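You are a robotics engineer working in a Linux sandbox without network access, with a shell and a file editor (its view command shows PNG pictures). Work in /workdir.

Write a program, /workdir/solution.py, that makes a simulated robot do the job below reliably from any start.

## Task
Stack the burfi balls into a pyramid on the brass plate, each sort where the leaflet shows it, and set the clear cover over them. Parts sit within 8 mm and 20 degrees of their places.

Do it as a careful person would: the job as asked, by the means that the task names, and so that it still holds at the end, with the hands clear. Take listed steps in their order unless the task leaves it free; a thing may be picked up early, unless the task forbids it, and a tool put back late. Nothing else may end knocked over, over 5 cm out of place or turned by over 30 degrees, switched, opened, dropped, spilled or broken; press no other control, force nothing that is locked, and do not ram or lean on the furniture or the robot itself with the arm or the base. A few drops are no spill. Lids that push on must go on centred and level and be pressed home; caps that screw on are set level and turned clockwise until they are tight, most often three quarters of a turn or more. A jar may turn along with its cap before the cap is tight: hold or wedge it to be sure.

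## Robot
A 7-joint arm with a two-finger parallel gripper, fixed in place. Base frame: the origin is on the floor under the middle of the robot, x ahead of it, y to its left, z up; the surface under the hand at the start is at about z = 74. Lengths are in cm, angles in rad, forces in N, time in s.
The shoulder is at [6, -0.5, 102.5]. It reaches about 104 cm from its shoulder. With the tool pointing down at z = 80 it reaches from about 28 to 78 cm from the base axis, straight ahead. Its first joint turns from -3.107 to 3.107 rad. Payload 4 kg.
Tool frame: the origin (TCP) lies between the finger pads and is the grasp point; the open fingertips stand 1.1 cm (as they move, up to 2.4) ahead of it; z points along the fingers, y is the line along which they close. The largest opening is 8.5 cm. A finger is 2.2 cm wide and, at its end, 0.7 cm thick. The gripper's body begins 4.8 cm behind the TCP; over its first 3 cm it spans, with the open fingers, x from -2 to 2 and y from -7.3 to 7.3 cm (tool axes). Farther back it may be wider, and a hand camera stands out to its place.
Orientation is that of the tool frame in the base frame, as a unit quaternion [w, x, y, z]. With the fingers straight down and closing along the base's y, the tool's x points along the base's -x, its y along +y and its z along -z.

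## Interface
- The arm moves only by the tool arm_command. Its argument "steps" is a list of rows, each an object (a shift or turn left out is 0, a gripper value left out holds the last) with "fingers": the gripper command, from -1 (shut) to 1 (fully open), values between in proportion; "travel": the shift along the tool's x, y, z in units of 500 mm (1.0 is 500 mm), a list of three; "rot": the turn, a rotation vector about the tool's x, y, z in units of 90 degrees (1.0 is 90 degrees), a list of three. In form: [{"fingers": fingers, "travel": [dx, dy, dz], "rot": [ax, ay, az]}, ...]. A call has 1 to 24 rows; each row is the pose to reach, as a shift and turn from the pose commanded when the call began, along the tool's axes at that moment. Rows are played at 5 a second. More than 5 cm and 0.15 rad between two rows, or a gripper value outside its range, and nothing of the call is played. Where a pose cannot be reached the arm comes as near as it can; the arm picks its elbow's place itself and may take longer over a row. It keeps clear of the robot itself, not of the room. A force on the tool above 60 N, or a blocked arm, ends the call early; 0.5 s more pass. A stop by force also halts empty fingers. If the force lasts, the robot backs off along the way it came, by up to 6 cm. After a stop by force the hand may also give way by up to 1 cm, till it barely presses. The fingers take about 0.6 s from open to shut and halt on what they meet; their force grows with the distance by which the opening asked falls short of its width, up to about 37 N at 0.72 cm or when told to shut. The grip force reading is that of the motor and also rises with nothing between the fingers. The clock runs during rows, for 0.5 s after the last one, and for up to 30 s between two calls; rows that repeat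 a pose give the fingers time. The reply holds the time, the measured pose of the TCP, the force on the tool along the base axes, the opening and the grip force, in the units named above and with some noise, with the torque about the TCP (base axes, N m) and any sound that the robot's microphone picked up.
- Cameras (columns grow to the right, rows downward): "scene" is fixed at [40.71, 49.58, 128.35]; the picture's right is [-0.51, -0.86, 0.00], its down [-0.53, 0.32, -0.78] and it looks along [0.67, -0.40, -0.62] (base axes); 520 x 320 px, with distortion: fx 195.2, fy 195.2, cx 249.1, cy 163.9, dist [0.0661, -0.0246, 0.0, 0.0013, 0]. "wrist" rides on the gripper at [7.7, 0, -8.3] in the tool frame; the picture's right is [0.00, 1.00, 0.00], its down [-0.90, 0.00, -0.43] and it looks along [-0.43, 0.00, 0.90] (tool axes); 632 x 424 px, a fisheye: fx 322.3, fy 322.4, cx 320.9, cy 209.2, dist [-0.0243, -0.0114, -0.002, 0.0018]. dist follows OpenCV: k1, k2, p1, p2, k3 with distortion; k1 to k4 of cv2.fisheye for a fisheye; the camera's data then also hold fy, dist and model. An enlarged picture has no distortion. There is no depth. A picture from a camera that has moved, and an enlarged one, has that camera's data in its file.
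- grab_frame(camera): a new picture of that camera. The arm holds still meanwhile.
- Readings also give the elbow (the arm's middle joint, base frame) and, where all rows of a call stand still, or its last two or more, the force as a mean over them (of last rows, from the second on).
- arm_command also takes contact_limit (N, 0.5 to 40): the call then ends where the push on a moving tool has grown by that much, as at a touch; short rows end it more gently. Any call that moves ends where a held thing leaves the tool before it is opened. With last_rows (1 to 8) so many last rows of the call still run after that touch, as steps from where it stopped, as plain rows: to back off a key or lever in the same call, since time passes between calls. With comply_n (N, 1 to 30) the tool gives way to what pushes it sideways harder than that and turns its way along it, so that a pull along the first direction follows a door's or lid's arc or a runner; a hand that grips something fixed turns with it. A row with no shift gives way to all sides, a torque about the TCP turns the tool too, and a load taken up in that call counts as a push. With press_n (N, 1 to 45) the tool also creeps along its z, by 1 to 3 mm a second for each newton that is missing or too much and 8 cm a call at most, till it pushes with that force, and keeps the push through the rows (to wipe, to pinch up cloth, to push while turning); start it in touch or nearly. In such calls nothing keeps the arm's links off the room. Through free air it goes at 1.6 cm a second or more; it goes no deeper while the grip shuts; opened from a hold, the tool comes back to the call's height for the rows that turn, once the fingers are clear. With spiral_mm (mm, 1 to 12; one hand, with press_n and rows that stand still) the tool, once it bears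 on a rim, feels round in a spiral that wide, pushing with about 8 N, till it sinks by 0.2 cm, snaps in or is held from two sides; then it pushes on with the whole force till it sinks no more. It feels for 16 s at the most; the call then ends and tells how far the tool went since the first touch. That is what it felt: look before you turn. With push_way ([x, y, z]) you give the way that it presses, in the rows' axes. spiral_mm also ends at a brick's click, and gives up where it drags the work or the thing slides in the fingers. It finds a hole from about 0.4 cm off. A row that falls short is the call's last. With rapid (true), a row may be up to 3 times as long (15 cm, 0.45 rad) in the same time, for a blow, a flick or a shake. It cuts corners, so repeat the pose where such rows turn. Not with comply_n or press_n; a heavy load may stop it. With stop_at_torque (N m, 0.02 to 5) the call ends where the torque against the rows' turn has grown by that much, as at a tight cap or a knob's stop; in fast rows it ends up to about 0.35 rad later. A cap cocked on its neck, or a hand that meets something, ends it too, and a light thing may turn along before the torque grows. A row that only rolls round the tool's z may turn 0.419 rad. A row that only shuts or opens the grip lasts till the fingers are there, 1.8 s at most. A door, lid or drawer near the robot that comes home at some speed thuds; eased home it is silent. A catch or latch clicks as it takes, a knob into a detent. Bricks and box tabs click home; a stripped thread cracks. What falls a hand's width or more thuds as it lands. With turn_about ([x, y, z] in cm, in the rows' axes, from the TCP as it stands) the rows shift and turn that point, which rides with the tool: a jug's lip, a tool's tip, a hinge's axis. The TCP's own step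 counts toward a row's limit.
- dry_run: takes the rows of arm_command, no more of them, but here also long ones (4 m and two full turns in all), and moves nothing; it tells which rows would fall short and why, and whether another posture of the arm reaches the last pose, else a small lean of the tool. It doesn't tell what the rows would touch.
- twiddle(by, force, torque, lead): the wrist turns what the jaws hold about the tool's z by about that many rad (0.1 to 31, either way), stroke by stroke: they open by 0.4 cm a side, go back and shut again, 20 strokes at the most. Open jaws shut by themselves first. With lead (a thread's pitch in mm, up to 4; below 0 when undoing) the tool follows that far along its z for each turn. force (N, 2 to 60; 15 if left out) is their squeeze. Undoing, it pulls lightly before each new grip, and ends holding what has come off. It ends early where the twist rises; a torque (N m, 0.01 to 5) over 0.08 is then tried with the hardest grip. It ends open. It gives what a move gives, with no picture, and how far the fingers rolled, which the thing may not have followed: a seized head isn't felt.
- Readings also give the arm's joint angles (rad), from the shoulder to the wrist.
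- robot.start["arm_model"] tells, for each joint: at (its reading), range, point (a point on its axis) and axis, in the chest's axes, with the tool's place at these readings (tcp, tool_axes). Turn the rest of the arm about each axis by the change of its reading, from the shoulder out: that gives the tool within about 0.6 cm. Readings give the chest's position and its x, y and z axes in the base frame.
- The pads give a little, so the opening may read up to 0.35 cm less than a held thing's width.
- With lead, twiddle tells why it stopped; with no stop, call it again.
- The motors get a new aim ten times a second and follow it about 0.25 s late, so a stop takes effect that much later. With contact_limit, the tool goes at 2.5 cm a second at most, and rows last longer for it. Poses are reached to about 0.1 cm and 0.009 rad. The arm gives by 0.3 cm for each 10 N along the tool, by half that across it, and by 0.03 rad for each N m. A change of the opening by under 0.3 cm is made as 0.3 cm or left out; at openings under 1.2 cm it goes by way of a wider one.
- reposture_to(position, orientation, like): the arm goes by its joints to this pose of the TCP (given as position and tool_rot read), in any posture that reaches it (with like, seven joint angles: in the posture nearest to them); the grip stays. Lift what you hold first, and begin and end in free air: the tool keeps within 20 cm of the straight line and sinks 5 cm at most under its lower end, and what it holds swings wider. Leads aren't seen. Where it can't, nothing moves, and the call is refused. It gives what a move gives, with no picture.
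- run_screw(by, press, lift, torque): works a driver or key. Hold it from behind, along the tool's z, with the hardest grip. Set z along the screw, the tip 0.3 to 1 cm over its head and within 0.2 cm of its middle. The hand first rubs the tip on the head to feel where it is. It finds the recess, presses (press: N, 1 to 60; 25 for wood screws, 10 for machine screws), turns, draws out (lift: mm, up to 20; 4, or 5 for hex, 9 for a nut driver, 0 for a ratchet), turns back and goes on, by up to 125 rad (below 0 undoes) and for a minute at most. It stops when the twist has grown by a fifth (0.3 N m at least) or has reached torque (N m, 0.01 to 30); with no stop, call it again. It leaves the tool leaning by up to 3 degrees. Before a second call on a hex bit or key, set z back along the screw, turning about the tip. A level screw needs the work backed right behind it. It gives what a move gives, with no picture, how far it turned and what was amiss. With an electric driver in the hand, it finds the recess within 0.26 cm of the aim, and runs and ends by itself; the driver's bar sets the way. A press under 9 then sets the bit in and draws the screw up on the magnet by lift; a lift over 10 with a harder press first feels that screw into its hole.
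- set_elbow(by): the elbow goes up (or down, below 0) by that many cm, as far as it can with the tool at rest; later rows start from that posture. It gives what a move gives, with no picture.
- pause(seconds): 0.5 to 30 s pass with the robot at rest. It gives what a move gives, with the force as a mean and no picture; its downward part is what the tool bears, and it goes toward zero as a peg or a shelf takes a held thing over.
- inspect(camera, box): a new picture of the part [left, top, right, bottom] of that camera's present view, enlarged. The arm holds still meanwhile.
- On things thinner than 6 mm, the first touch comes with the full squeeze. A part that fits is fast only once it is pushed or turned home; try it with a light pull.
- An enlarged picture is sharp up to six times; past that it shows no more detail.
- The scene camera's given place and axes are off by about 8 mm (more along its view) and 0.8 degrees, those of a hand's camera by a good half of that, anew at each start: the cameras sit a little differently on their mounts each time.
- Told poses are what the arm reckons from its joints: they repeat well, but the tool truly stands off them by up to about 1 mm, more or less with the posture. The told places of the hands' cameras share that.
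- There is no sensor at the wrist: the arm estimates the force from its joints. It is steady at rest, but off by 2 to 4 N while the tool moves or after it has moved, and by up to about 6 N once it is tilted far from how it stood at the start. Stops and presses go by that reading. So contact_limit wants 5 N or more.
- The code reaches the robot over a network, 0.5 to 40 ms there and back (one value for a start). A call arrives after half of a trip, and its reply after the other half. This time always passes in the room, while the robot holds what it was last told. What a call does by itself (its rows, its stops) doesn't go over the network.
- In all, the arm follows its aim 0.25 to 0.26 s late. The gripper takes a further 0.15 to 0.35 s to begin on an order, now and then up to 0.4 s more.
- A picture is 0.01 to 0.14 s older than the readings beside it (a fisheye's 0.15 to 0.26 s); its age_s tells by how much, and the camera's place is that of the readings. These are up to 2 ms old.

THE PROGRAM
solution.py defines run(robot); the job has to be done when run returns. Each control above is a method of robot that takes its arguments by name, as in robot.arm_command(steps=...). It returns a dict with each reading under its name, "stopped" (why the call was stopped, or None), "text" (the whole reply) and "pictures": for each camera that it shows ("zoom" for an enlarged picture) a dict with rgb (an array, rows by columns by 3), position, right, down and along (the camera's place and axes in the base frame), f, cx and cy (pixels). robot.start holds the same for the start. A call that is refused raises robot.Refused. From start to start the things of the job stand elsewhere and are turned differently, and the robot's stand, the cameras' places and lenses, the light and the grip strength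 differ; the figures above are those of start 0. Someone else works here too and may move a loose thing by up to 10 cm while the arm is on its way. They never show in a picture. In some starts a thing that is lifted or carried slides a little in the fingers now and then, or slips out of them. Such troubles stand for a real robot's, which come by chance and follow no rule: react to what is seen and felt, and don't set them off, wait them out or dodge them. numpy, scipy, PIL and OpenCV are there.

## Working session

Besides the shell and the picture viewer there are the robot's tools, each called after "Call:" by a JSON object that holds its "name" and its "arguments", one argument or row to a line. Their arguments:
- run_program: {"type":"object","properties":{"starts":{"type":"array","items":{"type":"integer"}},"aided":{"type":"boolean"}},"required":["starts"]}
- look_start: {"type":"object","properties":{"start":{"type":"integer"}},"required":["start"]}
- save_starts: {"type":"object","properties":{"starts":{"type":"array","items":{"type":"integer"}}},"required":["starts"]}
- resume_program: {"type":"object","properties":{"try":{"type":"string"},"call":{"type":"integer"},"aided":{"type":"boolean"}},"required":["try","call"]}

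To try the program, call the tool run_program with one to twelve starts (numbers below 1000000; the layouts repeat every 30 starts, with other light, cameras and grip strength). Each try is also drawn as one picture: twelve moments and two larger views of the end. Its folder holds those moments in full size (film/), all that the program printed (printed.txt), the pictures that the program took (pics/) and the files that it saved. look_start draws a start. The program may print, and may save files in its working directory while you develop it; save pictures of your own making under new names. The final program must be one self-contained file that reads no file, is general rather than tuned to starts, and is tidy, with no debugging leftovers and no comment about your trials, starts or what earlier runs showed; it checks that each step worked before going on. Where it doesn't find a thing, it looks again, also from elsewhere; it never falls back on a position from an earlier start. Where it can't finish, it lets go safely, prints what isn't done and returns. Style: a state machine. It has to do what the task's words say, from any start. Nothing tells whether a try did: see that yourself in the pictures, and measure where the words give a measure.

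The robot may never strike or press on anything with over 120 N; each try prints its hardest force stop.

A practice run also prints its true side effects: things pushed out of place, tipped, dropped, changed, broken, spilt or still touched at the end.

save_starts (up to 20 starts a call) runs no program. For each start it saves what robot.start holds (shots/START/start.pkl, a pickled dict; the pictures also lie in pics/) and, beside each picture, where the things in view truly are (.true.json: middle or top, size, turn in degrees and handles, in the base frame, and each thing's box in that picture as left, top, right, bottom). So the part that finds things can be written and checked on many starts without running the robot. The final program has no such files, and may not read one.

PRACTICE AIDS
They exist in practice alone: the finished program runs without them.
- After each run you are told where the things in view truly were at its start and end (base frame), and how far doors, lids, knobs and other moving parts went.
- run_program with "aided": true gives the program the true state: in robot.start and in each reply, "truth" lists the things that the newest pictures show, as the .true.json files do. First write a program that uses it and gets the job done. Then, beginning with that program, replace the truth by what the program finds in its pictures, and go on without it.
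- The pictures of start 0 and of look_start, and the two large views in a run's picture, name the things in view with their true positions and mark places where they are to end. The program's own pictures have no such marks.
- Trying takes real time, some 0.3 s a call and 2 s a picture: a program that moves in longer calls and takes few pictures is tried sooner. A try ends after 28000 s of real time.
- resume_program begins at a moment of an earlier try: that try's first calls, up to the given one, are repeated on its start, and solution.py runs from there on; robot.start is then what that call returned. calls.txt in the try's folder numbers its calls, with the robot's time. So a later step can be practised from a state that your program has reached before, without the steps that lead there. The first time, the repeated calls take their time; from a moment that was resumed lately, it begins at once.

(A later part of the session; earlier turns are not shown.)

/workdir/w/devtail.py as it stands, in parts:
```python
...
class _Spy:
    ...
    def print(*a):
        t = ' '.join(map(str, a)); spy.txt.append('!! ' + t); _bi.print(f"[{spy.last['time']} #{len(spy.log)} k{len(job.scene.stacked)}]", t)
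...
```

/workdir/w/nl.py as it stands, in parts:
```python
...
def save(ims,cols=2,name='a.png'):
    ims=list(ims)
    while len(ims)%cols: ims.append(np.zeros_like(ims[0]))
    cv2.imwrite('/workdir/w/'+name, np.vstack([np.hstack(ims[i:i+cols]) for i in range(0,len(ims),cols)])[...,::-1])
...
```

Call:
{"name": "run_program", "arguments": {
  "starts": [20,21,22,23,24,25,26,27,28,29]
}}

```text
start 20: the program ran to its end; ended at 535 s after 320 calls; force stops 0; side effects: none; picture: runs/021_start20/film.png
truly, at the start (base frame, cm): brass plate middle [65.5, 2.6, 74.8], turned -83.0 degrees; peanut burfi ball middle [56.6, 37.8, 76.0], turned 58.0 degrees; peanut burfi ball middle [61.2, 34.7, 76.0], turned 10.0 degrees; peanut burfi ball middle [65.9, 30.9, 76.0], turned -110.0 degrees; peanut burfi ball middle [52.8, 33.0, 76.0], turned -43.0 degrees; peanut burfi ball middle [57.9, 29.5, 76.0], turned -165.0 degrees; sesame burfi ball middle [53.8, -16.9, 76.0], turned -91.0 degrees; sesame burfi ball middle [55.6, -22.2, 76.0], turned 83.0 degrees; sesame burfi ball middle [62.2, -23.0, 76.0], turned 19.0 degrees; sesame burfi ball middle [65.6, -18.5, 76.0], turned -44.0 degrees; peanut burfi ball middle [62.2, 25.8, 76.0], turned 50.0 degrees; peanut burfi ball middle [49.0, 28.7, 76.0], turned 72.0 degrees; peanut burfi ball middle [54.2, 24.9, 76.0], turned -105.0 degrees; peanut burfi ball middle [58.8, 21.0, 76.0], turned -46.0 degrees; coconut burfi ball middle [59.8, -17.6, 76.0], turned -170.0 degrees; clear cover middle [69.4, -43.2, 80.1], turned 22.0 degrees
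truly, at the end (base frame, cm): brass plate middle [65.5, 2.6, 74.8], turned -83.0 degrees; peanut burfi ball middle [63.5, 4.2, 78.0], turned 19.0 degrees; peanut burfi ball middle [63.9, 0.6, 77.9], turned -67.0 degrees; peanut burfi ball middle [65.9, -0.9, 76.0], turned -169.0 degrees; peanut burfi ball middle [67.5, 1.1, 78.0], turned -83.0 degrees; peanut burfi ball middle [65.1, 6.2, 76.0], turned 133.0 degrees; sesame burfi ball middle [69.5, -0.6, 76.0], turned -97.0 degrees; sesame burfi ball middle [62.4, -1.4, 76.0], turned -4.0 degrees; sesame burfi ball middle [61.5, 5.8, 76.0], turned 14.0 degrees; sesame burfi ball middle [68.7, 6.6, 76.0], turned -140.0 degrees; peanut burfi ball middle [69.1, 3.0, 76.0], turned 22.0 degrees; peanut burfi ball middle [67.1, 4.6, 77.9], turned -10.0 degrees; peanut burfi ball middle [61.9, 2.2, 76.0], turned -123.0 degrees; coconut burfi ball middle [65.4, 2.6, 79.9], turned 132.0 degrees; clear cover middle [65.5, 2.6, 80.5], turned 60.0 degrees; leaflet middle [89.0, -7.4, 87.3], turned -89.0 degrees
Done: the pyramid is covered.

start 21: the program ran to its end; ended at 541 s after 324 calls; force stops 0; side effects: none; picture: runs/021_start21/film.png
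truly, at the start (base frame, cm): brass plate middle [58.0, 12.6, 74.8], turned -89.0 degrees; peanut burfi ball middle [51.5, 40.9, 76.0], turned 120.0 degrees; peanut burfi ball middle [56.4, 43.6, 76.0], turned 73.0 degrees; peanut burfi ball middle [61.9, 46.0, 76.0], turned -48.0 degrees; peanut burfi ball middle [54.0, 35.4, 76.0], turned 19.0 degrees; peanut burfi ball middle [59.5, 38.3, 76.0], turned -102.0 degrees; sesame burfi ball middle [51.4, -3.3, 76.0], turned -83.0 degrees; sesame burfi ball middle [53.8, -8.4, 76.0], turned 91.0 degrees; sesame burfi ball middle [60.4, -8.3, 76.0], turned 27.0 degrees; sesame burfi ball middle [63.2, -3.3, 76.0], turned -36.0 degrees; peanut burfi ball middle [64.7, 40.4, 76.0], turned 112.0 degrees; peanut burfi ball middle [56.1, 29.9, 76.0], turned 135.0 degrees; peanut burfi ball middle [61.9, 32.9, 76.0], turned -42.0 degrees; peanut burfi ball middle [67.4, 35.2, 76.0], turned 17.0 degrees; coconut burfi ball middle [57.3, -3.2, 76.0], turned -162.0 degrees; clear cover middle [66.0, -30.0, 80.1], turned 148.0 degrees
truly, at the end (base frame, cm): brass plate middle [58.0, 12.6, 74.8], turned -89.0 degrees; peanut burfi ball middle [56.2, 10.8, 77.9], turned 30.0 degrees; peanut burfi ball middle [59.8, 10.8, 77.9], turned 36.0 degrees; peanut burfi ball middle [56.2, 14.4, 77.9], turned -89.0 degrees; peanut burfi ball middle [54.3, 12.5, 76.0], turned -12.0 degrees; peanut burfi ball middle [58.0, 8.9, 76.0], turned -166.0 degrees; sesame burfi ball middle [61.6, 9.0, 76.0], turned -109.0 degrees; sesame burfi ball middle [54.4, 8.9, 76.0], turned -20.0 degrees; sesame burfi ball middle [54.3, 16.1, 76.0], turned 1.0 degrees; sesame burfi ball middle [61.5, 16.2, 76.0], turned -152.0 degrees; peanut burfi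 ball middle [59.8, 14.4, 77.9], turned 113.0 degrees; peanut burfi ball middle [58.0, 12.6, 76.0], turned 88.0 degrees; peanut burfi ball middle [61.6, 12.6, 76.0], turned -67.0 degrees; peanut burfi ball middle [57.9, 16.2, 76.0], turned -45.0 degrees; coconut burfi ball middle [58.0, 12.6, 79.9], turned 128.0 degrees; clear cover middle [58.0, 12.5, 80.5], turned -171.0 degrees
Done: the pyramid is covered.

start 22: the program ran to its end; ended at 528 s after 321 calls; force stops 0; side effects: none; picture: runs/021_start22/film.png
truly, at the start (base frame, cm): brass plate middle [64.6, 3.4, 74.8], turned -92.0 degrees; peanut burfi ball middle [56.7, 32.6, 76.0], turned 103.0 degrees; peanut burfi ball middle [62.2, 33.6, 76.0], turned 56.0 degrees; peanut burfi ball middle [68.1, 34.3, 76.0], turned -65.0 degrees; peanut burfi ball middle [57.4, 26.5, 76.0], turned 2.0 degrees; peanut burfi ball middle [63.5, 27.6, 76.0], turned -119.0 degrees; sesame burfi ball middle [57.4, -13.4, 76.0], turned -81.0 degrees; sesame burfi ball middle [60.1, -18.4, 76.0], turned 93.0 degrees; sesame burfi ball middle [66.7, -18.0, 76.0], turned 29.0 degrees; sesame burfi ball middle [69.3, -12.9, 76.0], turned -34.0 degrees; peanut burfi ball middle [69.1, 28.1, 76.0], turned 95.0 degrees; peanut burfi ball middle [57.8, 20.7, 76.0], turned 118.0 degrees; peanut burfi ball middle [64.2, 21.8, 76.0], turned -59.0 degrees; peanut burfi ball middle [70.2, 22.3, 76.0], turned -1.0 degrees; coconut burfi ball middle [63.4, -13.1, 76.0], turned -160.0 degrees; clear cover middle [52.1, -37.0, 80.1], turned 6.0 degrees
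truly, at the end (base frame, cm): brass plate middle [64.6, 3.4, 74.8], turned -92.0 degrees; peanut burfi ball middle [62.7, 1.6, 78.0], turned 14.0 degrees; peanut burfi ball middle [66.3, 1.5, 78.0], turned 4.0 degrees; peanut burfi ball middle [62.9, 5.2, 77.9], turned -110.0 degrees; peanut burfi ball middle [64.7, 7.0, 76.0], turned -64.0 degrees; peanut burfi ball middle [64.5, -0.2, 76.0], turned 176.0 degrees; sesame burfi ball middle [68.1, -0.3, 76.0], turned -98.0 degrees; sesame burfi ball middle [60.9, -0.1, 76.0], turned -10.0 degrees; sesame burfi ball middle [61.1, 7.1, 76.0], turned 15.0 degrees; sesame burfi ball middle [68.3, 6.8, 76.0], turned -151.0 degrees; peanut burfi ball middle [66.4, 5.1, 77.9], turned 2.0 degrees; peanut burfi ball middle [64.6, 3.4, 76.0], turned -110.0 degrees; peanut burfi ball middle [61.0, 3.5, 76.0], turned -28.0 degrees; coconut burfi ball middle [64.6, 3.4, 79.9], turned 133.0 degrees; clear cover middle [64.6, 3.4, 80.5], turned 48.0 degrees; steel tray middle [63.3, -15.6, 74.6], turned -88.0 degrees
Done: the pyramid is covered.

start 23: the program ran to its end; ended at 542 s after 324 calls; force stops 0; side effects: none; picture: runs/021_start23/film.png
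truly, at the start (base frame, cm): brass plate middle [69.8, 2.2, 74.8], turned 88.0 degrees; peanut burfi ball middle [60.3, 36.6, 76.0], turned 90.0 degrees; peanut burfi ball middle [65.8, 36.4, 76.0], turned 42.0 degrees; peanut burfi ball middle [71.8, 35.7, 76.0], turned -78.0 degrees; peanut burfi ball middle [59.6, 30.5, 76.0], turned -11.0 degrees; peanut burfi ball middle [65.8, 30.3, 76.0], turned -132.0 degrees; sesame burfi ball middle [66.4, -13.5, 76.0], turned -84.0 degrees; sesame burfi ball middle [68.8, -18.6, 76.0], turned 91.0 degrees; sesame burfi ball middle [75.4, -18.6, 76.0], turned 26.0 degrees; sesame burfi ball middle [78.2, -13.6, 76.0], turned -37.0 degrees; peanut burfi ball middle [71.4, 29.5, 76.0], turned 82.0 degrees; peanut burfi ball middle [58.7, 24.8, 76.0], turned 104.0 degrees; peanut burfi ball middle [65.2, 24.4, 76.0], turned -72.0 degrees; peanut burfi ball middle [71.1, 23.6, 76.0], turned -14.0 degrees; coconut burfi ball middle [72.3, -13.5, 76.0], turned -163.0 degrees; clear cover middle [63.5, -39.3, 80.1], turned 62.0 degrees
truly, at the end (base frame, cm): brass plate middle [69.8, 2.2, 74.8], turned 88.0 degrees; peanut burfi ball middle [68.0, 4.1, 77.9], turned 40.0 degrees; peanut burfi ball middle [71.5, 0.3, 77.9], turned -1.0 degrees; peanut burfi ball middle [67.9, 0.4, 77.9], turned 177.0 degrees; peanut burfi ball middle [71.6, 3.9, 78.0], turned -107.0 degrees; peanut burfi ball middle [69.7, -1.4, 76.0], turned 161.0 degrees; sesame burfi ball middle [73.4, 5.7, 76.0], turned 169.0 degrees; sesame burfi ball middle [66.3, 5.9, 76.0], turned 77.0 degrees; sesame burfi ball middle [66.1, -1.3, 76.0], turned -79.0 degrees; sesame burfi ball middle [73.3, -1.5, 76.0], turned -60.0 degrees; peanut burfi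 ball middle [69.9, 5.8, 76.0], turned 16.0 degrees; peanut burfi ball middle [66.1, 2.3, 76.0], turned 76.0 degrees; coconut burfi ball middle [69.7, 2.2, 79.8], turned 133.0 degrees; clear cover middle [69.8, 2.3, 80.5], turned 98.0 degrees; steel tray middle [72.1, -16.0, 74.6], turned -91.0 degrees; steel tray middle [65.5, 30.3, 74.6], turned -96.0 degrees
Done: the pyramid is covered.

start 24: the program ran to its end; ended at 545 s after 329 calls; force stops 0; side effects: none; picture: runs/021_start24/film.png
truly, at the start (base frame, cm): brass plate middle [65.1, 19.4, 74.8], turned -97.0 degrees; peanut burfi ball middle [55.5, 51.9, 76.0], turned 92.0 degrees; peanut burfi ball middle [61.1, 51.8, 76.0], turned 45.0 degrees; peanut burfi ball middle [67.1, 51.4, 76.0], turned -76.0 degrees; peanut burfi ball middle [55.1, 45.8, 76.0], turned -9.0 degrees; peanut burfi ball middle [61.3, 45.7, 76.0], turned -130.0 degrees; sesame burfi ball middle [60.7, -2.7, 76.0], turned -72.0 degrees; sesame burfi ball middle [64.1, -7.1, 76.0], turned 103.0 degrees; sesame burfi ball middle [70.6, -5.6, 76.0], turned 39.0 degrees; sesame burfi ball middle [72.3, -0.2, 76.0], turned -25.0 degrees; peanut burfi ball middle [66.9, 45.1, 76.0], turned 84.0 degrees; peanut burfi ball middle [54.4, 40.0, 76.0], turned 107.0 degrees; peanut burfi ball middle [60.9, 39.8, 76.0], turned -70.0 degrees; peanut burfi ball middle [66.8, 39.2, 76.0], turned -12.0 degrees; coconut burfi ball middle [66.5, -1.3, 76.0], turned -151.0 degrees; clear cover middle [67.5, -26.3, 80.1], turned 72.0 degrees
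truly, at the end (base frame, cm): brass plate middle [65.1, 19.4, 74.8], turned -97.0 degrees; peanut burfi ball middle [63.6, 21.3, 78.0], turned 41.0 degrees; peanut burfi ball middle [66.7, 17.3, 77.9], turned -37.0 degrees; peanut burfi ball middle [63.1, 17.8, 78.0], turned 58.0 degrees; peanut burfi ball middle [67.2, 20.9, 78.0], turned -21.0 degrees; peanut burfi ball middle [64.7, 15.8, 76.0], turned 159.0 degrees; sesame burfi ball middle [68.3, 15.4, 76.0], turned -106.0 degrees; sesame burfi ball middle [61.1, 16.3, 76.0], turned -16.0 degrees; sesame burfi ball middle [62.0, 23.4, 76.0], turned 7.0 degrees; sesame burfi ball middle [69.1, 22.5, 76.0], turned -152.0 degrees; peanut burfi ball middle [65.6, 23.0, 76.0], turned -5.0 degrees; peanut burfi ball middle [61.6, 19.8, 76.0], turned 72.0 degrees; coconut burfi ball middle [65.3, 19.3, 79.9], turned -141.0 degrees; clear cover middle [65.2, 19.4, 80.5], turned 114.0 degrees; steel tray middle [66.8, -3.8, 74.6], turned -78.0 degrees; steel tray middle [61.0, 45.7, 74.6], turned -93.0 degrees
Done: the pyramid is covered.

start 25: the program ran to its end; ended at 533 s after 324 calls; force stops 0; side effects: none; picture: runs/021_start25/film.png
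truly, at the start (base frame, cm): brass plate middle [49.9, 13.8, 74.8], turned -94.0 degrees; peanut burfi ball middle [41.6, 42.2, 76.0], turned 122.0 degrees; peanut burfi ball middle [46.5, 44.9, 76.0], turned 74.0 degrees; peanut burfi ball middle [51.9, 47.5, 76.0], turned -46.0 degrees; peanut burfi ball middle [44.2, 36.7, 76.0], turned 20.0 degrees; peanut burfi ball middle [49.7, 39.7, 76.0], turned -101.0 degrees; sesame burfi ball middle [56.2, -4.4, 76.0], turned -83.0 degrees; sesame burfi ball middle [58.7, -9.5, 76.0], turned 92.0 degrees; sesame burfi ball middle [65.3, -9.3, 76.0], turned 27.0 degrees; sesame burfi ball middle [68.1, -4.3, 76.0], turned -36.0 degrees; peanut burfi ball middle [54.8, 42.0, 76.0], turned 114.0 degrees; peanut burfi ball middle [46.5, 31.3, 76.0], turned 136.0 degrees; peanut burfi ball middle [52.2, 34.4, 76.0], turned -41.0 degrees; peanut burfi ball middle [57.7, 36.8, 76.0], turned 18.0 degrees; coconut burfi ball middle [62.1, -4.3, 76.0], turned -162.0 degrees; clear cover middle [72.3, -26.9, 80.1], turned 8.0 degrees
truly, at the end (base frame, cm): brass plate middle [49.9, 13.8, 74.8], turned -94.0 degrees; peanut burfi ball middle [47.9, 12.1, 77.9], turned 121.0 degrees; peanut burfi ball middle [51.6, 11.9, 78.0], turned 27.0 degrees; peanut burfi ball middle [48.2, 15.7, 77.9], turned -96.0 degrees; peanut burfi ball middle [46.3, 14.0, 76.0], turned -8.0 degrees; peanut burfi ball middle [49.6, 10.2, 76.0], turned -167.0 degrees; sesame burfi ball middle [53.7, 17.1, 76.0], turned 156.0 degrees; sesame burfi ball middle [53.3, 9.9, 76.0], turned 67.0 degrees; sesame burfi ball middle [46.0, 10.4, 76.0], turned -88.0 degrees; sesame burfi ball middle [46.6, 17.7, 76.0], turned -63.0 degrees; peanut burfi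 ball middle [51.8, 15.4, 78.0], turned 109.0 degrees; peanut burfi ball middle [50.2, 17.4, 76.0], turned -52.0 degrees; coconut burfi ball middle [49.8, 13.8, 79.9], turned -145.0 degrees; clear cover middle [50.0, 13.8, 80.5], turned 48.0 degrees; steel tray middle [49.4, 39.6, 74.6], turned -64.0 degrees; steel tray middle [62.0, -6.8, 74.6], turned -90.0 degrees
Done: the pyramid is covered.

start 26: the program ran to its end; ended at 636 s after 382 calls; force stops 0; side effects: none; picture: runs/021_start26/film.png
truly, at the start (base frame, cm): brass plate middle [60.9, -2.9, 74.8], turned -87.0 degrees; peanut burfi ball middle [50.9, 29.3, 76.0], turned 85.0 degrees; peanut burfi ball middle [56.4, 28.6, 76.0], turned 37.0 degrees; peanut burfi ball middle [62.3, 27.5, 76.0], turned -83.0 degrees; peanut burfi ball middle [49.7, 23.3, 76.0], turned -16.0 degrees; peanut burfi ball middle [55.8, 22.5, 76.0], turned -137.0 degrees; sesame burfi ball middle [51.7, -21.0, 76.0], turned -76.0 degrees; sesame burfi ball middle [54.8, -25.7, 76.0], turned 98.0 degrees; sesame burfi ball middle [61.4, -24.8, 76.0], turned 34.0 degrees; sesame burfi ball middle [63.5, -19.5, 76.0], turned -29.0 degrees; peanut burfi ball middle [61.3, 21.3, 76.0], turned 77.0 degrees; peanut burfi ball middle [48.3, 17.7, 76.0], turned 99.0 degrees; peanut burfi ball middle [54.7, 16.8, 76.0], turned -77.0 degrees; peanut burfi ball middle [60.5, 15.4, 76.0], turned -19.0 degrees; coconut burfi ball middle [57.6, -20.2, 76.0], turned -155.0 degrees; clear cover middle [70.5, -46.2, 80.1], turned -47.0 degrees
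truly, at the end (base frame, cm): brass plate middle [60.9, -2.9, 74.8], turned -87.0 degrees; peanut burfi ball middle [59.1, -1.2, 78.0], turned 40.0 degrees; peanut burfi ball middle [59.2, -4.9, 77.9], turned -165.0 degrees; peanut burfi ball middle [62.6, -1.0, 77.9], turned -101.0 degrees; peanut burfi ball middle [61.1, -6.5, 76.0], turned 157.0 degrees; sesame burfi ball middle [57.4, -6.7, 76.0], turned 6.0 degrees; sesame burfi ball middle [57.2, 0.5, 76.0], turned 33.0 degrees; sesame burfi ball middle [64.4, 0.8, 76.0], turned -118.0 degrees; peanut burfi ball middle [57.3, -3.1, 76.0], turned 53.0 degrees; peanut burfi ball middle [60.7, 0.6, 76.0], turned 42.0 degrees; peanut burfi ball middle [64.5, -2.8, 76.0], turned -104.0 degrees; coconut burfi ball middle [60.9, -2.9, 79.9], turned 154.0 degrees; clear cover middle [60.9, -3.0, 80.5], turned -10.0 degrees; steel tray middle [55.5, 22.6, 74.6], turned -101.0 degrees; steel tray middle [57.8, -22.6, 74.6], turned -83.0 degrees; leaflet middle [90.1, 0.0, 87.3], turned -96.0 degrees
carry_cover: stopped in row 9: the held thing left the tool; the commanded pose is now the measured one
Done: the pyramid is covered.

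start 27: the program ran to its end; ended at 534 s after 320 calls; force stops 0; side effects: none; picture: runs/021_start27/film.png
truly, at the start (base frame, cm): brass plate middle [50.6, -2.9, 74.8], turned -179.0 degrees; peanut burfi ball middle [41.3, 25.8, 76.0], turned 108.0 degrees; peanut burfi ball middle [46.7, 27.3, 76.0], turned 60.0 degrees; peanut burfi ball middle [52.5, 28.5, 76.0], turned -60.0 degrees; peanut burfi ball middle [42.5, 19.8, 76.0], turned 7.0 degrees; peanut burfi ball middle [48.5, 21.5, 76.0], turned -115.0 degrees; sesame burfi ball middle [53.6, -20.0, 76.0], turned -77.0 degrees; sesame burfi ball middle [56.5, -24.8, 76.0], turned 97.0 degrees; sesame burfi ball middle [63.1, -24.0, 76.0], turned 33.0 degrees; sesame burfi ball middle [65.4, -18.7, 76.0], turned -30.0 degrees; peanut burfi ball middle [54.1, 22.4, 76.0], turned 100.0 degrees; peanut burfi ball middle [43.4, 14.1, 76.0], turned 122.0 degrees; peanut burfi ball middle [49.7, 15.7, 76.0], turned -55.0 degrees; peanut burfi ball middle [55.6, 16.7, 76.0], turned 4.0 degrees; coconut burfi ball middle [59.5, -19.3, 76.0], turned -157.0 degrees; clear cover middle [55.7, -49.3, 80.1], turned -94.0 degrees
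truly, at the end (base frame, cm): brass plate middle [50.6, -3.0, 74.8], turned -179.0 degrees; peanut burfi ball middle [48.8, -4.7, 77.9], turned 15.0 degrees; peanut burfi ball middle [52.4, -4.7, 77.9], turned 17.0 degrees; peanut burfi ball middle [48.8, -1.2, 78.0], turned -105.0 degrees; peanut burfi ball middle [50.6, 0.7, 76.0], turned -56.0 degrees; peanut burfi ball middle [50.7, -6.6, 76.0], turned 178.0 degrees; sesame burfi ball middle [54.2, 0.7, 76.0], turned -177.0 degrees; sesame burfi ball middle [47.0, 0.6, 76.0], turned 93.0 degrees; sesame burfi ball middle [47.1, -6.6, 76.0], turned -61.0 degrees; sesame burfi ball middle [54.3, -6.5, 76.0], turned -42.0 degrees; peanut burfi ball middle [52.4, -1.1, 78.0], turned 11.0 degrees; peanut burfi ball middle [54.2, -2.9, 76.0], turned -77.0 degrees; peanut burfi ball middle [47.0, -3.0, 76.0], turned -20.0 degrees; coconut burfi ball middle [50.6, -3.0, 79.9], turned 148.0 degrees; clear cover middle [50.7, -2.9, 80.5], turned -53.0 degrees; steel tray middle [48.2, 21.4, 74.6], turned -78.0 degrees
Done: the pyramid is covered.

start 28: the program ran to its end; ended at 544 s after 321 calls; force stops 0; side effects: none; picture: runs/021_start28/film.png
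truly, at the start (base frame, cm): brass plate middle [53.5, 7.0, 74.8], turned -180.0 degrees; peanut burfi ball middle [55.1, 39.6, 76.0], turned 78.0 degrees; peanut burfi ball middle [60.5, 38.2, 76.0], turned 30.0 degrees; peanut burfi ball middle [66.2, 36.3, 76.0], turned -90.0 degrees; peanut burfi ball middle [53.2, 33.8, 76.0], turned -23.0 degrees; peanut burfi ball middle [59.2, 32.2, 76.0], turned -144.0 degrees; sesame burfi ball middle [47.7, -11.0, 76.0], turned -75.0 degrees; sesame burfi ball middle [50.8, -15.7, 76.0], turned 99.0 degrees; sesame burfi ball middle [57.4, -14.6, 76.0], turned 35.0 degrees; sesame burfi ball middle [59.4, -9.3, 76.0], turned -28.0 degrees; peanut burfi ball middle [64.5, 30.3, 76.0], turned 70.0 degrees; peanut burfi ball middle [51.1, 28.3, 76.0], turned 92.0 degrees; peanut burfi ball middle [57.4, 26.6, 76.0], turned -85.0 degrees; peanut burfi ball middle [63.0, 24.5, 76.0], turned -26.0 degrees; coconut burfi ball middle [53.5, -10.1, 76.0], turned -154.0 degrees; clear cover middle [67.9, -37.6, 80.1], turned -101.0 degrees
truly, at the end (base frame, cm): brass plate middle [53.5, 7.0, 74.8], turned -180.0 degrees; peanut burfi ball middle [51.7, 8.8, 78.0], turned 32.0 degrees; peanut burfi ball middle [51.7, 5.1, 77.9], turned -58.0 degrees; peanut burfi ball middle [55.4, 5.2, 77.9], turned -141.0 degrees; peanut burfi ball middle [55.3, 8.8, 77.9], turned -110.0 degrees; peanut burfi ball middle [53.5, 3.4, 76.0], turned 154.0 degrees; sesame burfi ball middle [57.1, 3.4, 76.0], turned -89.0 degrees; sesame burfi ball middle [49.9, 3.4, 76.0], turned 1.0 degrees; sesame burfi ball middle [49.9, 10.6, 76.0], turned 23.0 degrees; sesame burfi ball middle [57.1, 10.6, 76.0], turned -139.0 degrees; peanut burfi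 ball middle [53.5, 10.6, 76.0], turned 10.0 degrees; peanut burfi ball middle [49.9, 7.0, 76.0], turned 70.0 degrees; coconut burfi ball middle [53.5, 7.0, 79.8], turned 142.0 degrees; clear cover middle [53.5, 7.0, 80.5], turned -61.0 degrees; steel tray middle [53.7, -12.5, 74.6], turned -82.0 degrees; steel tray middle [58.9, 32.2, 74.6], turned -108.0 degrees
Done: the pyramid is covered.

start 29: the program ran to its end; ended at 546 s after 320 calls; force stops 0; side effects: none; picture: runs/021_start29/film.png
truly, at the start (base frame, cm): brass plate middle [65.8, -2.2, 74.8], turned -87.0 degrees; peanut burfi ball middle [61.5, 28.6, 76.0], turned 85.0 degrees; peanut burfi ball middle [67.0, 27.9, 76.0], turned 37.0 degrees; peanut burfi ball middle [72.9, 26.7, 76.0], turned -83.0 degrees; peanut burfi ball middle [60.3, 22.6, 76.0], turned -16.0 degrees; peanut burfi ball middle [66.4, 21.8, 76.0], turned -137.0 degrees; sesame burfi ball middle [62.5, -20.3, 76.0], turned -75.0 degrees; sesame burfi ball middle [65.7, -25.0, 76.0], turned 99.0 degrees; sesame burfi ball middle [72.2, -23.9, 76.0], turned 35.0 degrees; sesame burfi ball middle [74.3, -18.5, 76.0], turned -28.0 degrees; peanut burfi ball middle [72.0, 20.5, 76.0], turned 77.0 degrees; peanut burfi ball middle [58.9, 16.9, 76.0], turned 99.0 degrees; peanut burfi ball middle [65.3, 16.0, 76.0], turned -77.0 degrees; peanut burfi ball middle [71.2, 14.7, 76.0], turned -19.0 degrees; coconut burfi ball middle [68.4, -19.3, 76.0], turned -154.0 degrees; clear cover middle [72.0, -46.1, 80.1], turned 167.0 degrees
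truly, at the end (base frame, cm): brass plate middle [65.8, -2.2, 74.8], turned -87.0 degrees; peanut burfi ball middle [63.9, -0.5, 78.0], turned 41.0 degrees; peanut burfi ball middle [67.6, -4.0, 77.9], turned -1.0 degrees; peanut burfi ball middle [64.0, -4.2, 77.9], turned -172.0 degrees; peanut burfi ball middle [67.5, -0.3, 77.9], turned -104.0 degrees; peanut burfi ball middle [65.9, -5.9, 76.0], turned 161.0 degrees; sesame burfi ball middle [69.2, 1.5, 76.0], turned -177.0 degrees; sesame burfi ball middle [62.3, -6.0, 76.0], turned 5.0 degrees; sesame burfi ball middle [62.0, 1.2, 76.0], turned 30.0 degrees; sesame burfi ball middle [69.5, -5.7, 76.0], turned -42.0 degrees; peanut burfi ball middle [65.6, 1.4, 76.0], turned 16.0 degrees; peanut burfi ball middle [62.2, -2.4, 76.0], turned 79.0 degrees; peanut burfi ball middle [69.4, -2.1, 76.0], turned -102.0 degrees; coconut burfi ball middle [65.7, -2.3, 79.8], turned 151.0 degrees; clear cover middle [65.6, -2.2, 80.5], turned -159.0 degrees; steel tray middle [68.6, -21.8, 74.6], turned -82.0 degrees
Done: the pyramid is covered.
```

```bash
cd /workdir; cmp solution.py runs/021_start20/solution.py && echo same-file; grep -n -i -E 'truth|pickle|_Spy|FAULT' solution.py; python - <<'E'
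import glob, cv2, numpy as np
top=[]
for s in range(20,30):
    P=sorted(glob.glob(f'/workdir/runs/021_start{s}/pics/*_wrist.png'),key=lambda p:int(p.split('/')[-1].split('_')[0]))
    im=cv2.imread(P[-1])[30:330,170:470].copy(); cv2.putText(im,str(s),(5,25),0,.9,(255,255,255),2); top.append(im)
cv2.imwrite('/workdir/w/a.png',np.vstack([np.hstack(top[:5]),np.hstack(top[5:])]))
L=[]
for s in range(20,30):
    im=cv2.imread(f'/workdir/runs/021_start{s}/pics/000_scene.png'); im=cv2.resize(im[20:200,240:460],None,fx=1.7,fy=1.7,interpolation=cv2.INTER_CUBIC); cv2.putText(im,str(s),(5,25),0,.9,(255,255,255),2); L.append(im)
cv2.imwrite('/workdir/w/b.png',np.vstack([np.hstack(L[:5]),np.hstack(L[5:])]))
E
```

```text
same-file
791:            side = min([norm((points - ball)[:, :2]).min() - BALL for ball in beside], default=1.0)
```

View /workdir/w/a.png

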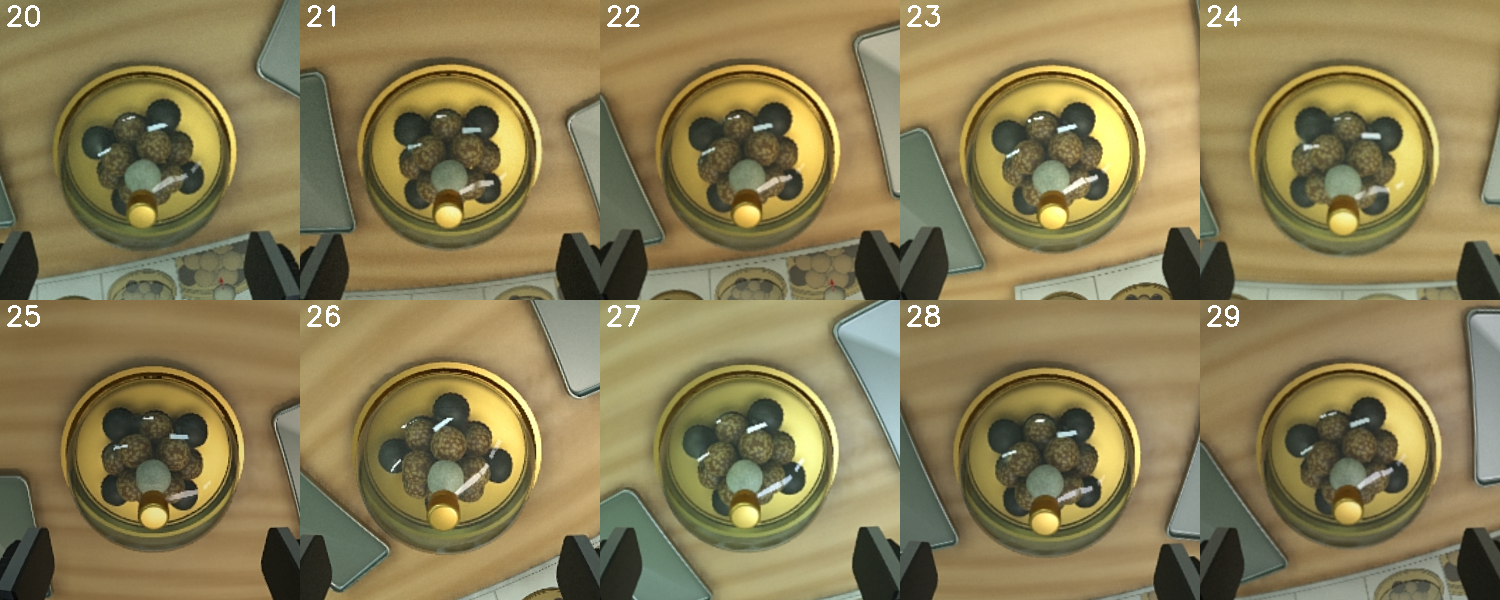

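View /workdir/w/b.png

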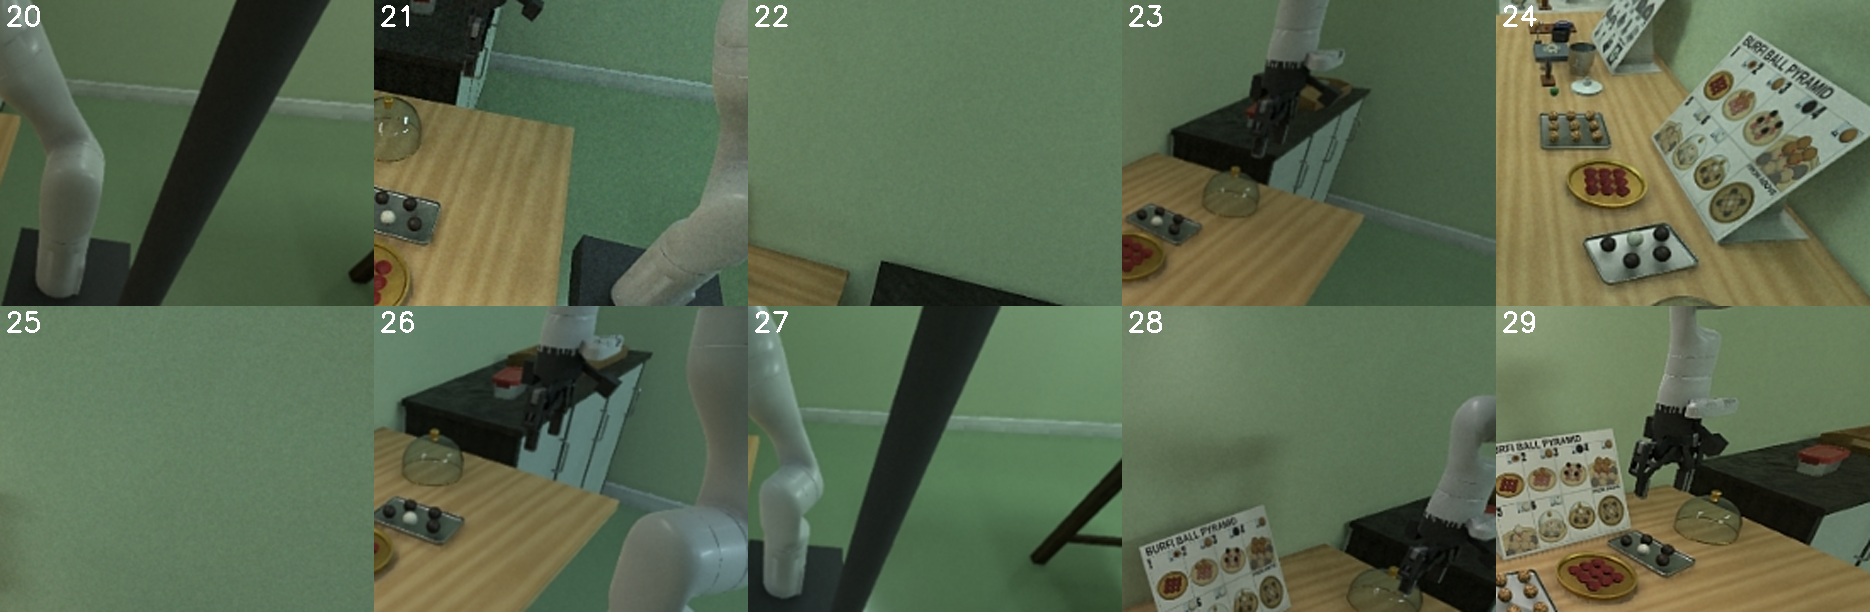

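View /workdir/runs/021_start26/film.png

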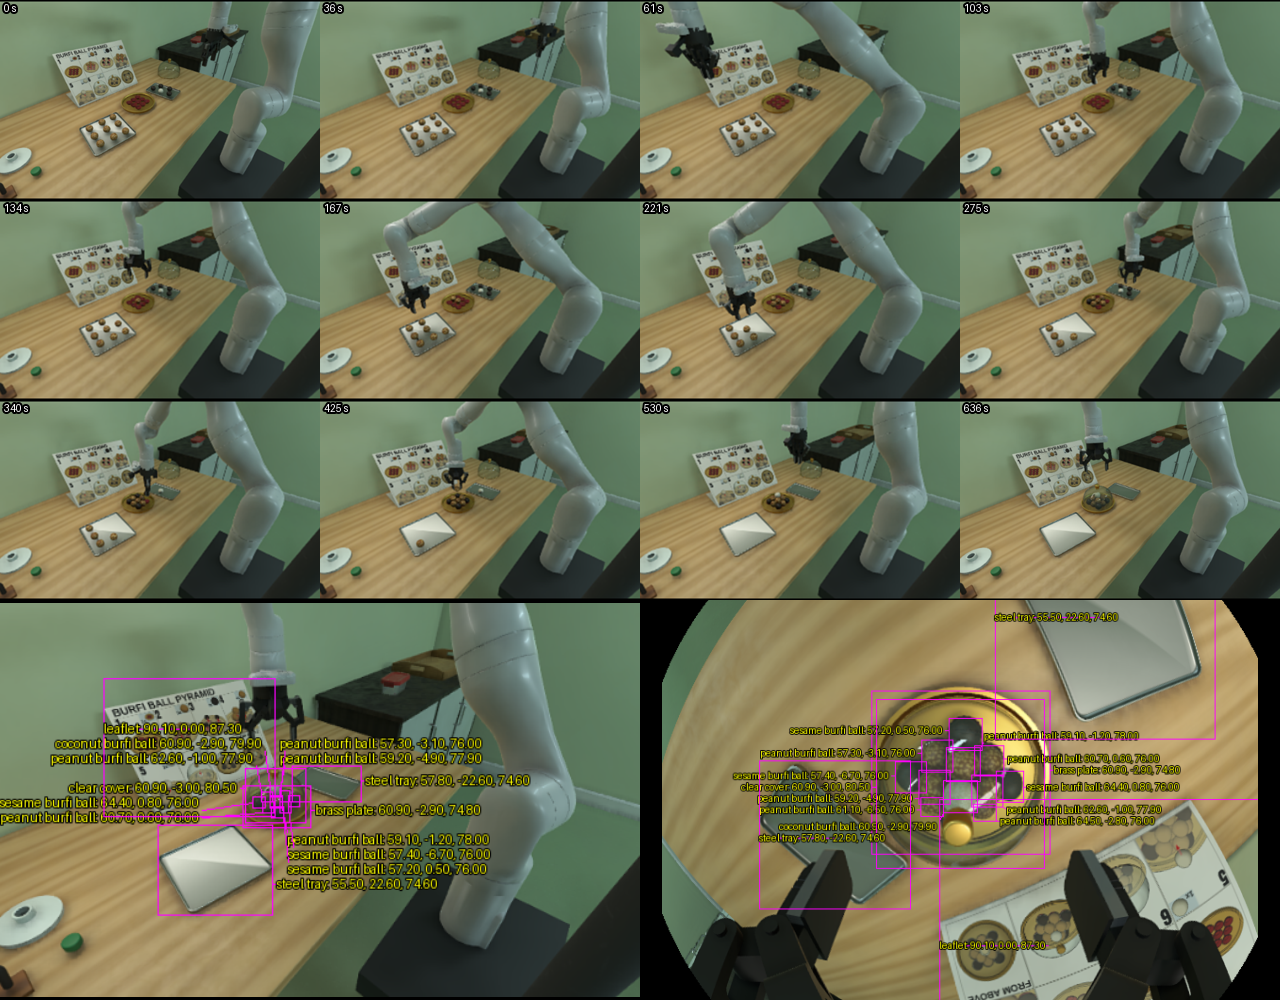

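```bash
cd /workdir; md5sum solution.py w/sol.py; ls -d runs/021_start*; ls runs/021_start20 runs/021_start20/pics | head -60; cat runs/021_start20/pics/000_scene.json; wc -l solution.py
```

```text
a4f08021b54fac650ff9b8e615a39385  solution.py
a4f08021b54fac650ff9b8e615a39385  w/sol.py
runs/021_start20
runs/021_start21
runs/021_start22
runs/021_start23
runs/021_start24
runs/021_start25
runs/021_start26
runs/021_start27
runs/021_start28
runs/021_start29
runs/021_start20:
calls.txt
film
film.png
pics
printed.txt
solution.py

runs/021_start20/pics:
000_scene.json
000_scene.png
000_wrist.json
000_wrist.png
004_wrist.json
004_wrist.png
006_wrist.json
006_wrist.png
009_wrist.json
009_wrist.png
011_wrist.json
011_wrist.png
014_wrist.json
014_wrist.png
016_wrist.json
016_wrist.png
019_wrist.json
019_wrist.png
021_wrist.json
021_wrist.png
023_wrist.json
023_wrist.png
026_wrist.json
026_wrist.png
028_wrist.json
028_wrist.png
030_wrist.json
030_wrist.png
033_wrist.json
033_wrist.png
035_wrist.json
035_wrist.png
037_wrist.json
037_wrist.png
040_wrist.json
040_wrist.png
042_wrist.json
042_wrist.png
044_wrist.json
044_wrist.png
047_wrist.json
047_wrist.png
049_wrist.json
049_wrist.png
051_wrist.json
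051_wrist.png
054_wrist.json
054_wrist.png
056_wrist.json
056_wrist.png
058_wrist.json
{"position": [5.13, 49.34, 144.19], "right": [-0.9807, -0.1956, 0.0], "down": [-0.1504, 0.754, -0.6394], "along": [0.1251, -0.6271, -0.7689], "f": 234.4, "cx": 249.1, "cy": 163.9, "fy": 234.3, "dist": [0.0661, -0.0246, 0.0, 0.0013, 0], "model": "radial", "age_s": 0.094}1223 solution.py
```

```bash
cd /workdir; python3 -c "
from PIL import Image, ImageDraw
import glob
ds=sorted(glob.glob('runs/021_start*'))
ds=[d for d in ds if glob.glob(d+'/pics/000_scene.png')]
W=Image.new('RGB',(520*3,320*4))
for i,d in enumerate(ds):
    im=Image.open(d+'/pics/000_scene.png').convert('RGB'); ImageDraw.Draw(im).text((4,4),d,fill=(255,255,0))
    W.paste(im,((i%3)*520,(i//3)*320))
W.save('w/scenes21.png')
print(ds)
"
```

```text
['runs/021_start20', 'runs/021_start21', 'runs/021_start22', 'runs/021_start23', 'runs/021_start24', 'runs/021_start25', 'runs/021_start26', 'runs/021_start27', 'runs/021_start28', 'runs/021_start29']
```

View /workdir/w/scenes21.png

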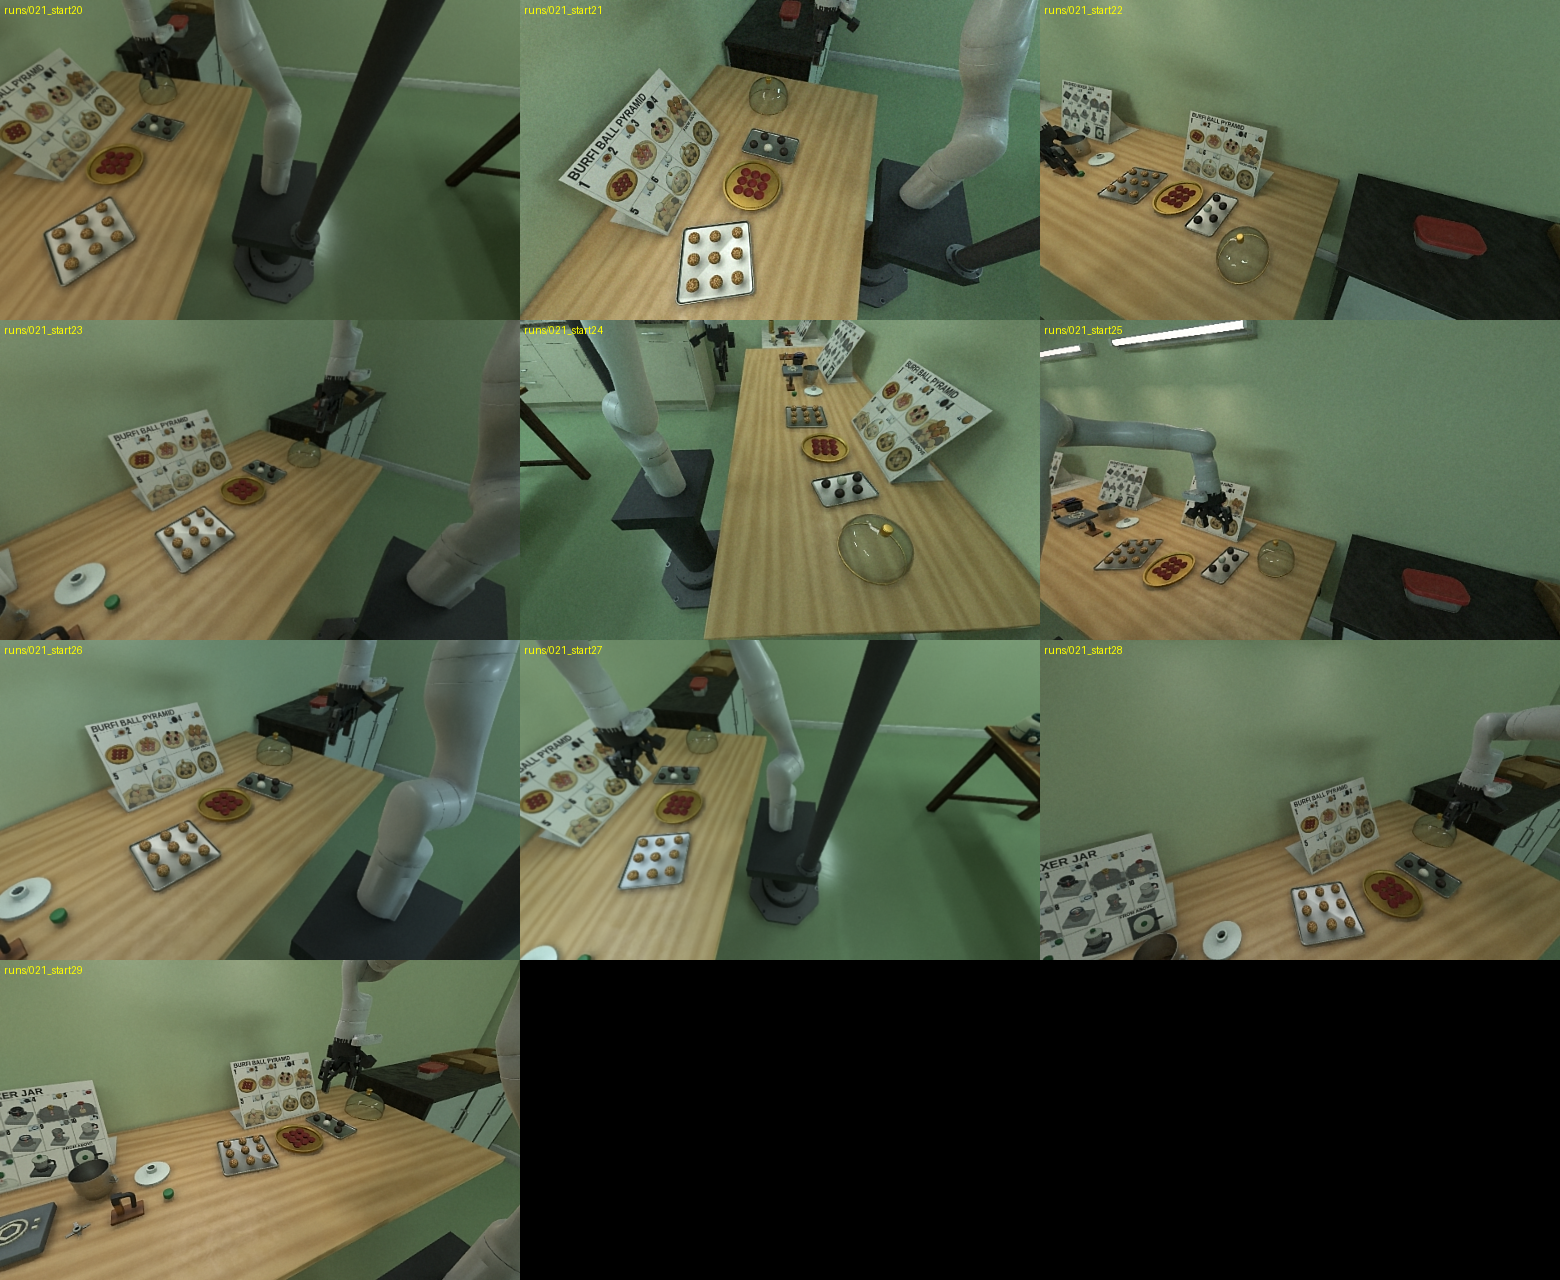

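```bash
cd /workdir; ls runs/021_start25/film; python3 -c "
from PIL import Image, ImageDraw
import glob
box={20:(0,40,135,190),21:(30,60,210,245),22:(135,100,240,205),23:(100,80,240,200),26:(78,55,230,180)}
W=Image.new('RGB',(1560,1000))
for i,(s,b) in enumerate(box.items()):
    im=Image.open(f'runs/021_start{s}/pics/000_scene.png').convert('RGB').crop(b).resize((312,320),Image.LANCZOS)
    ImageDraw.Draw(im).text((4,4),str(s),fill=(255,255,0)); W.paste(im,(i*312,0))
for i,s in enumerate((25,27)):
    f=sorted(glob.glob(f'runs/021_start{s}/film/*.png'))[-1]
    im=Image.open(f).convert('RGB'); print(f,im.size); im.thumbnail((780,670)) if im.size[0]>780 else None
    if im.size[0]<780: im=im.resize((780,int(780*im.size[1]/im.size[0])),Image.LANCZOS)
    ImageDraw.Draw(im).text((4,4),str(s),fill=(255,255,0)); W.paste(im,(i*780,325))
W.save('w/leaf21b.png')
"
```

```text
00_0s.png
01_37s.png
02_56s.png
03_98s.png
04_128s.png
05_161s.png
06_194s.png
07_245s.png
08_307s.png
09_384s.png
10_452s.png
11_533s.png
runs/021_start25/film/11_533s.png (640, 400)
runs/021_start27/film/11_534s.png (640, 400)
```

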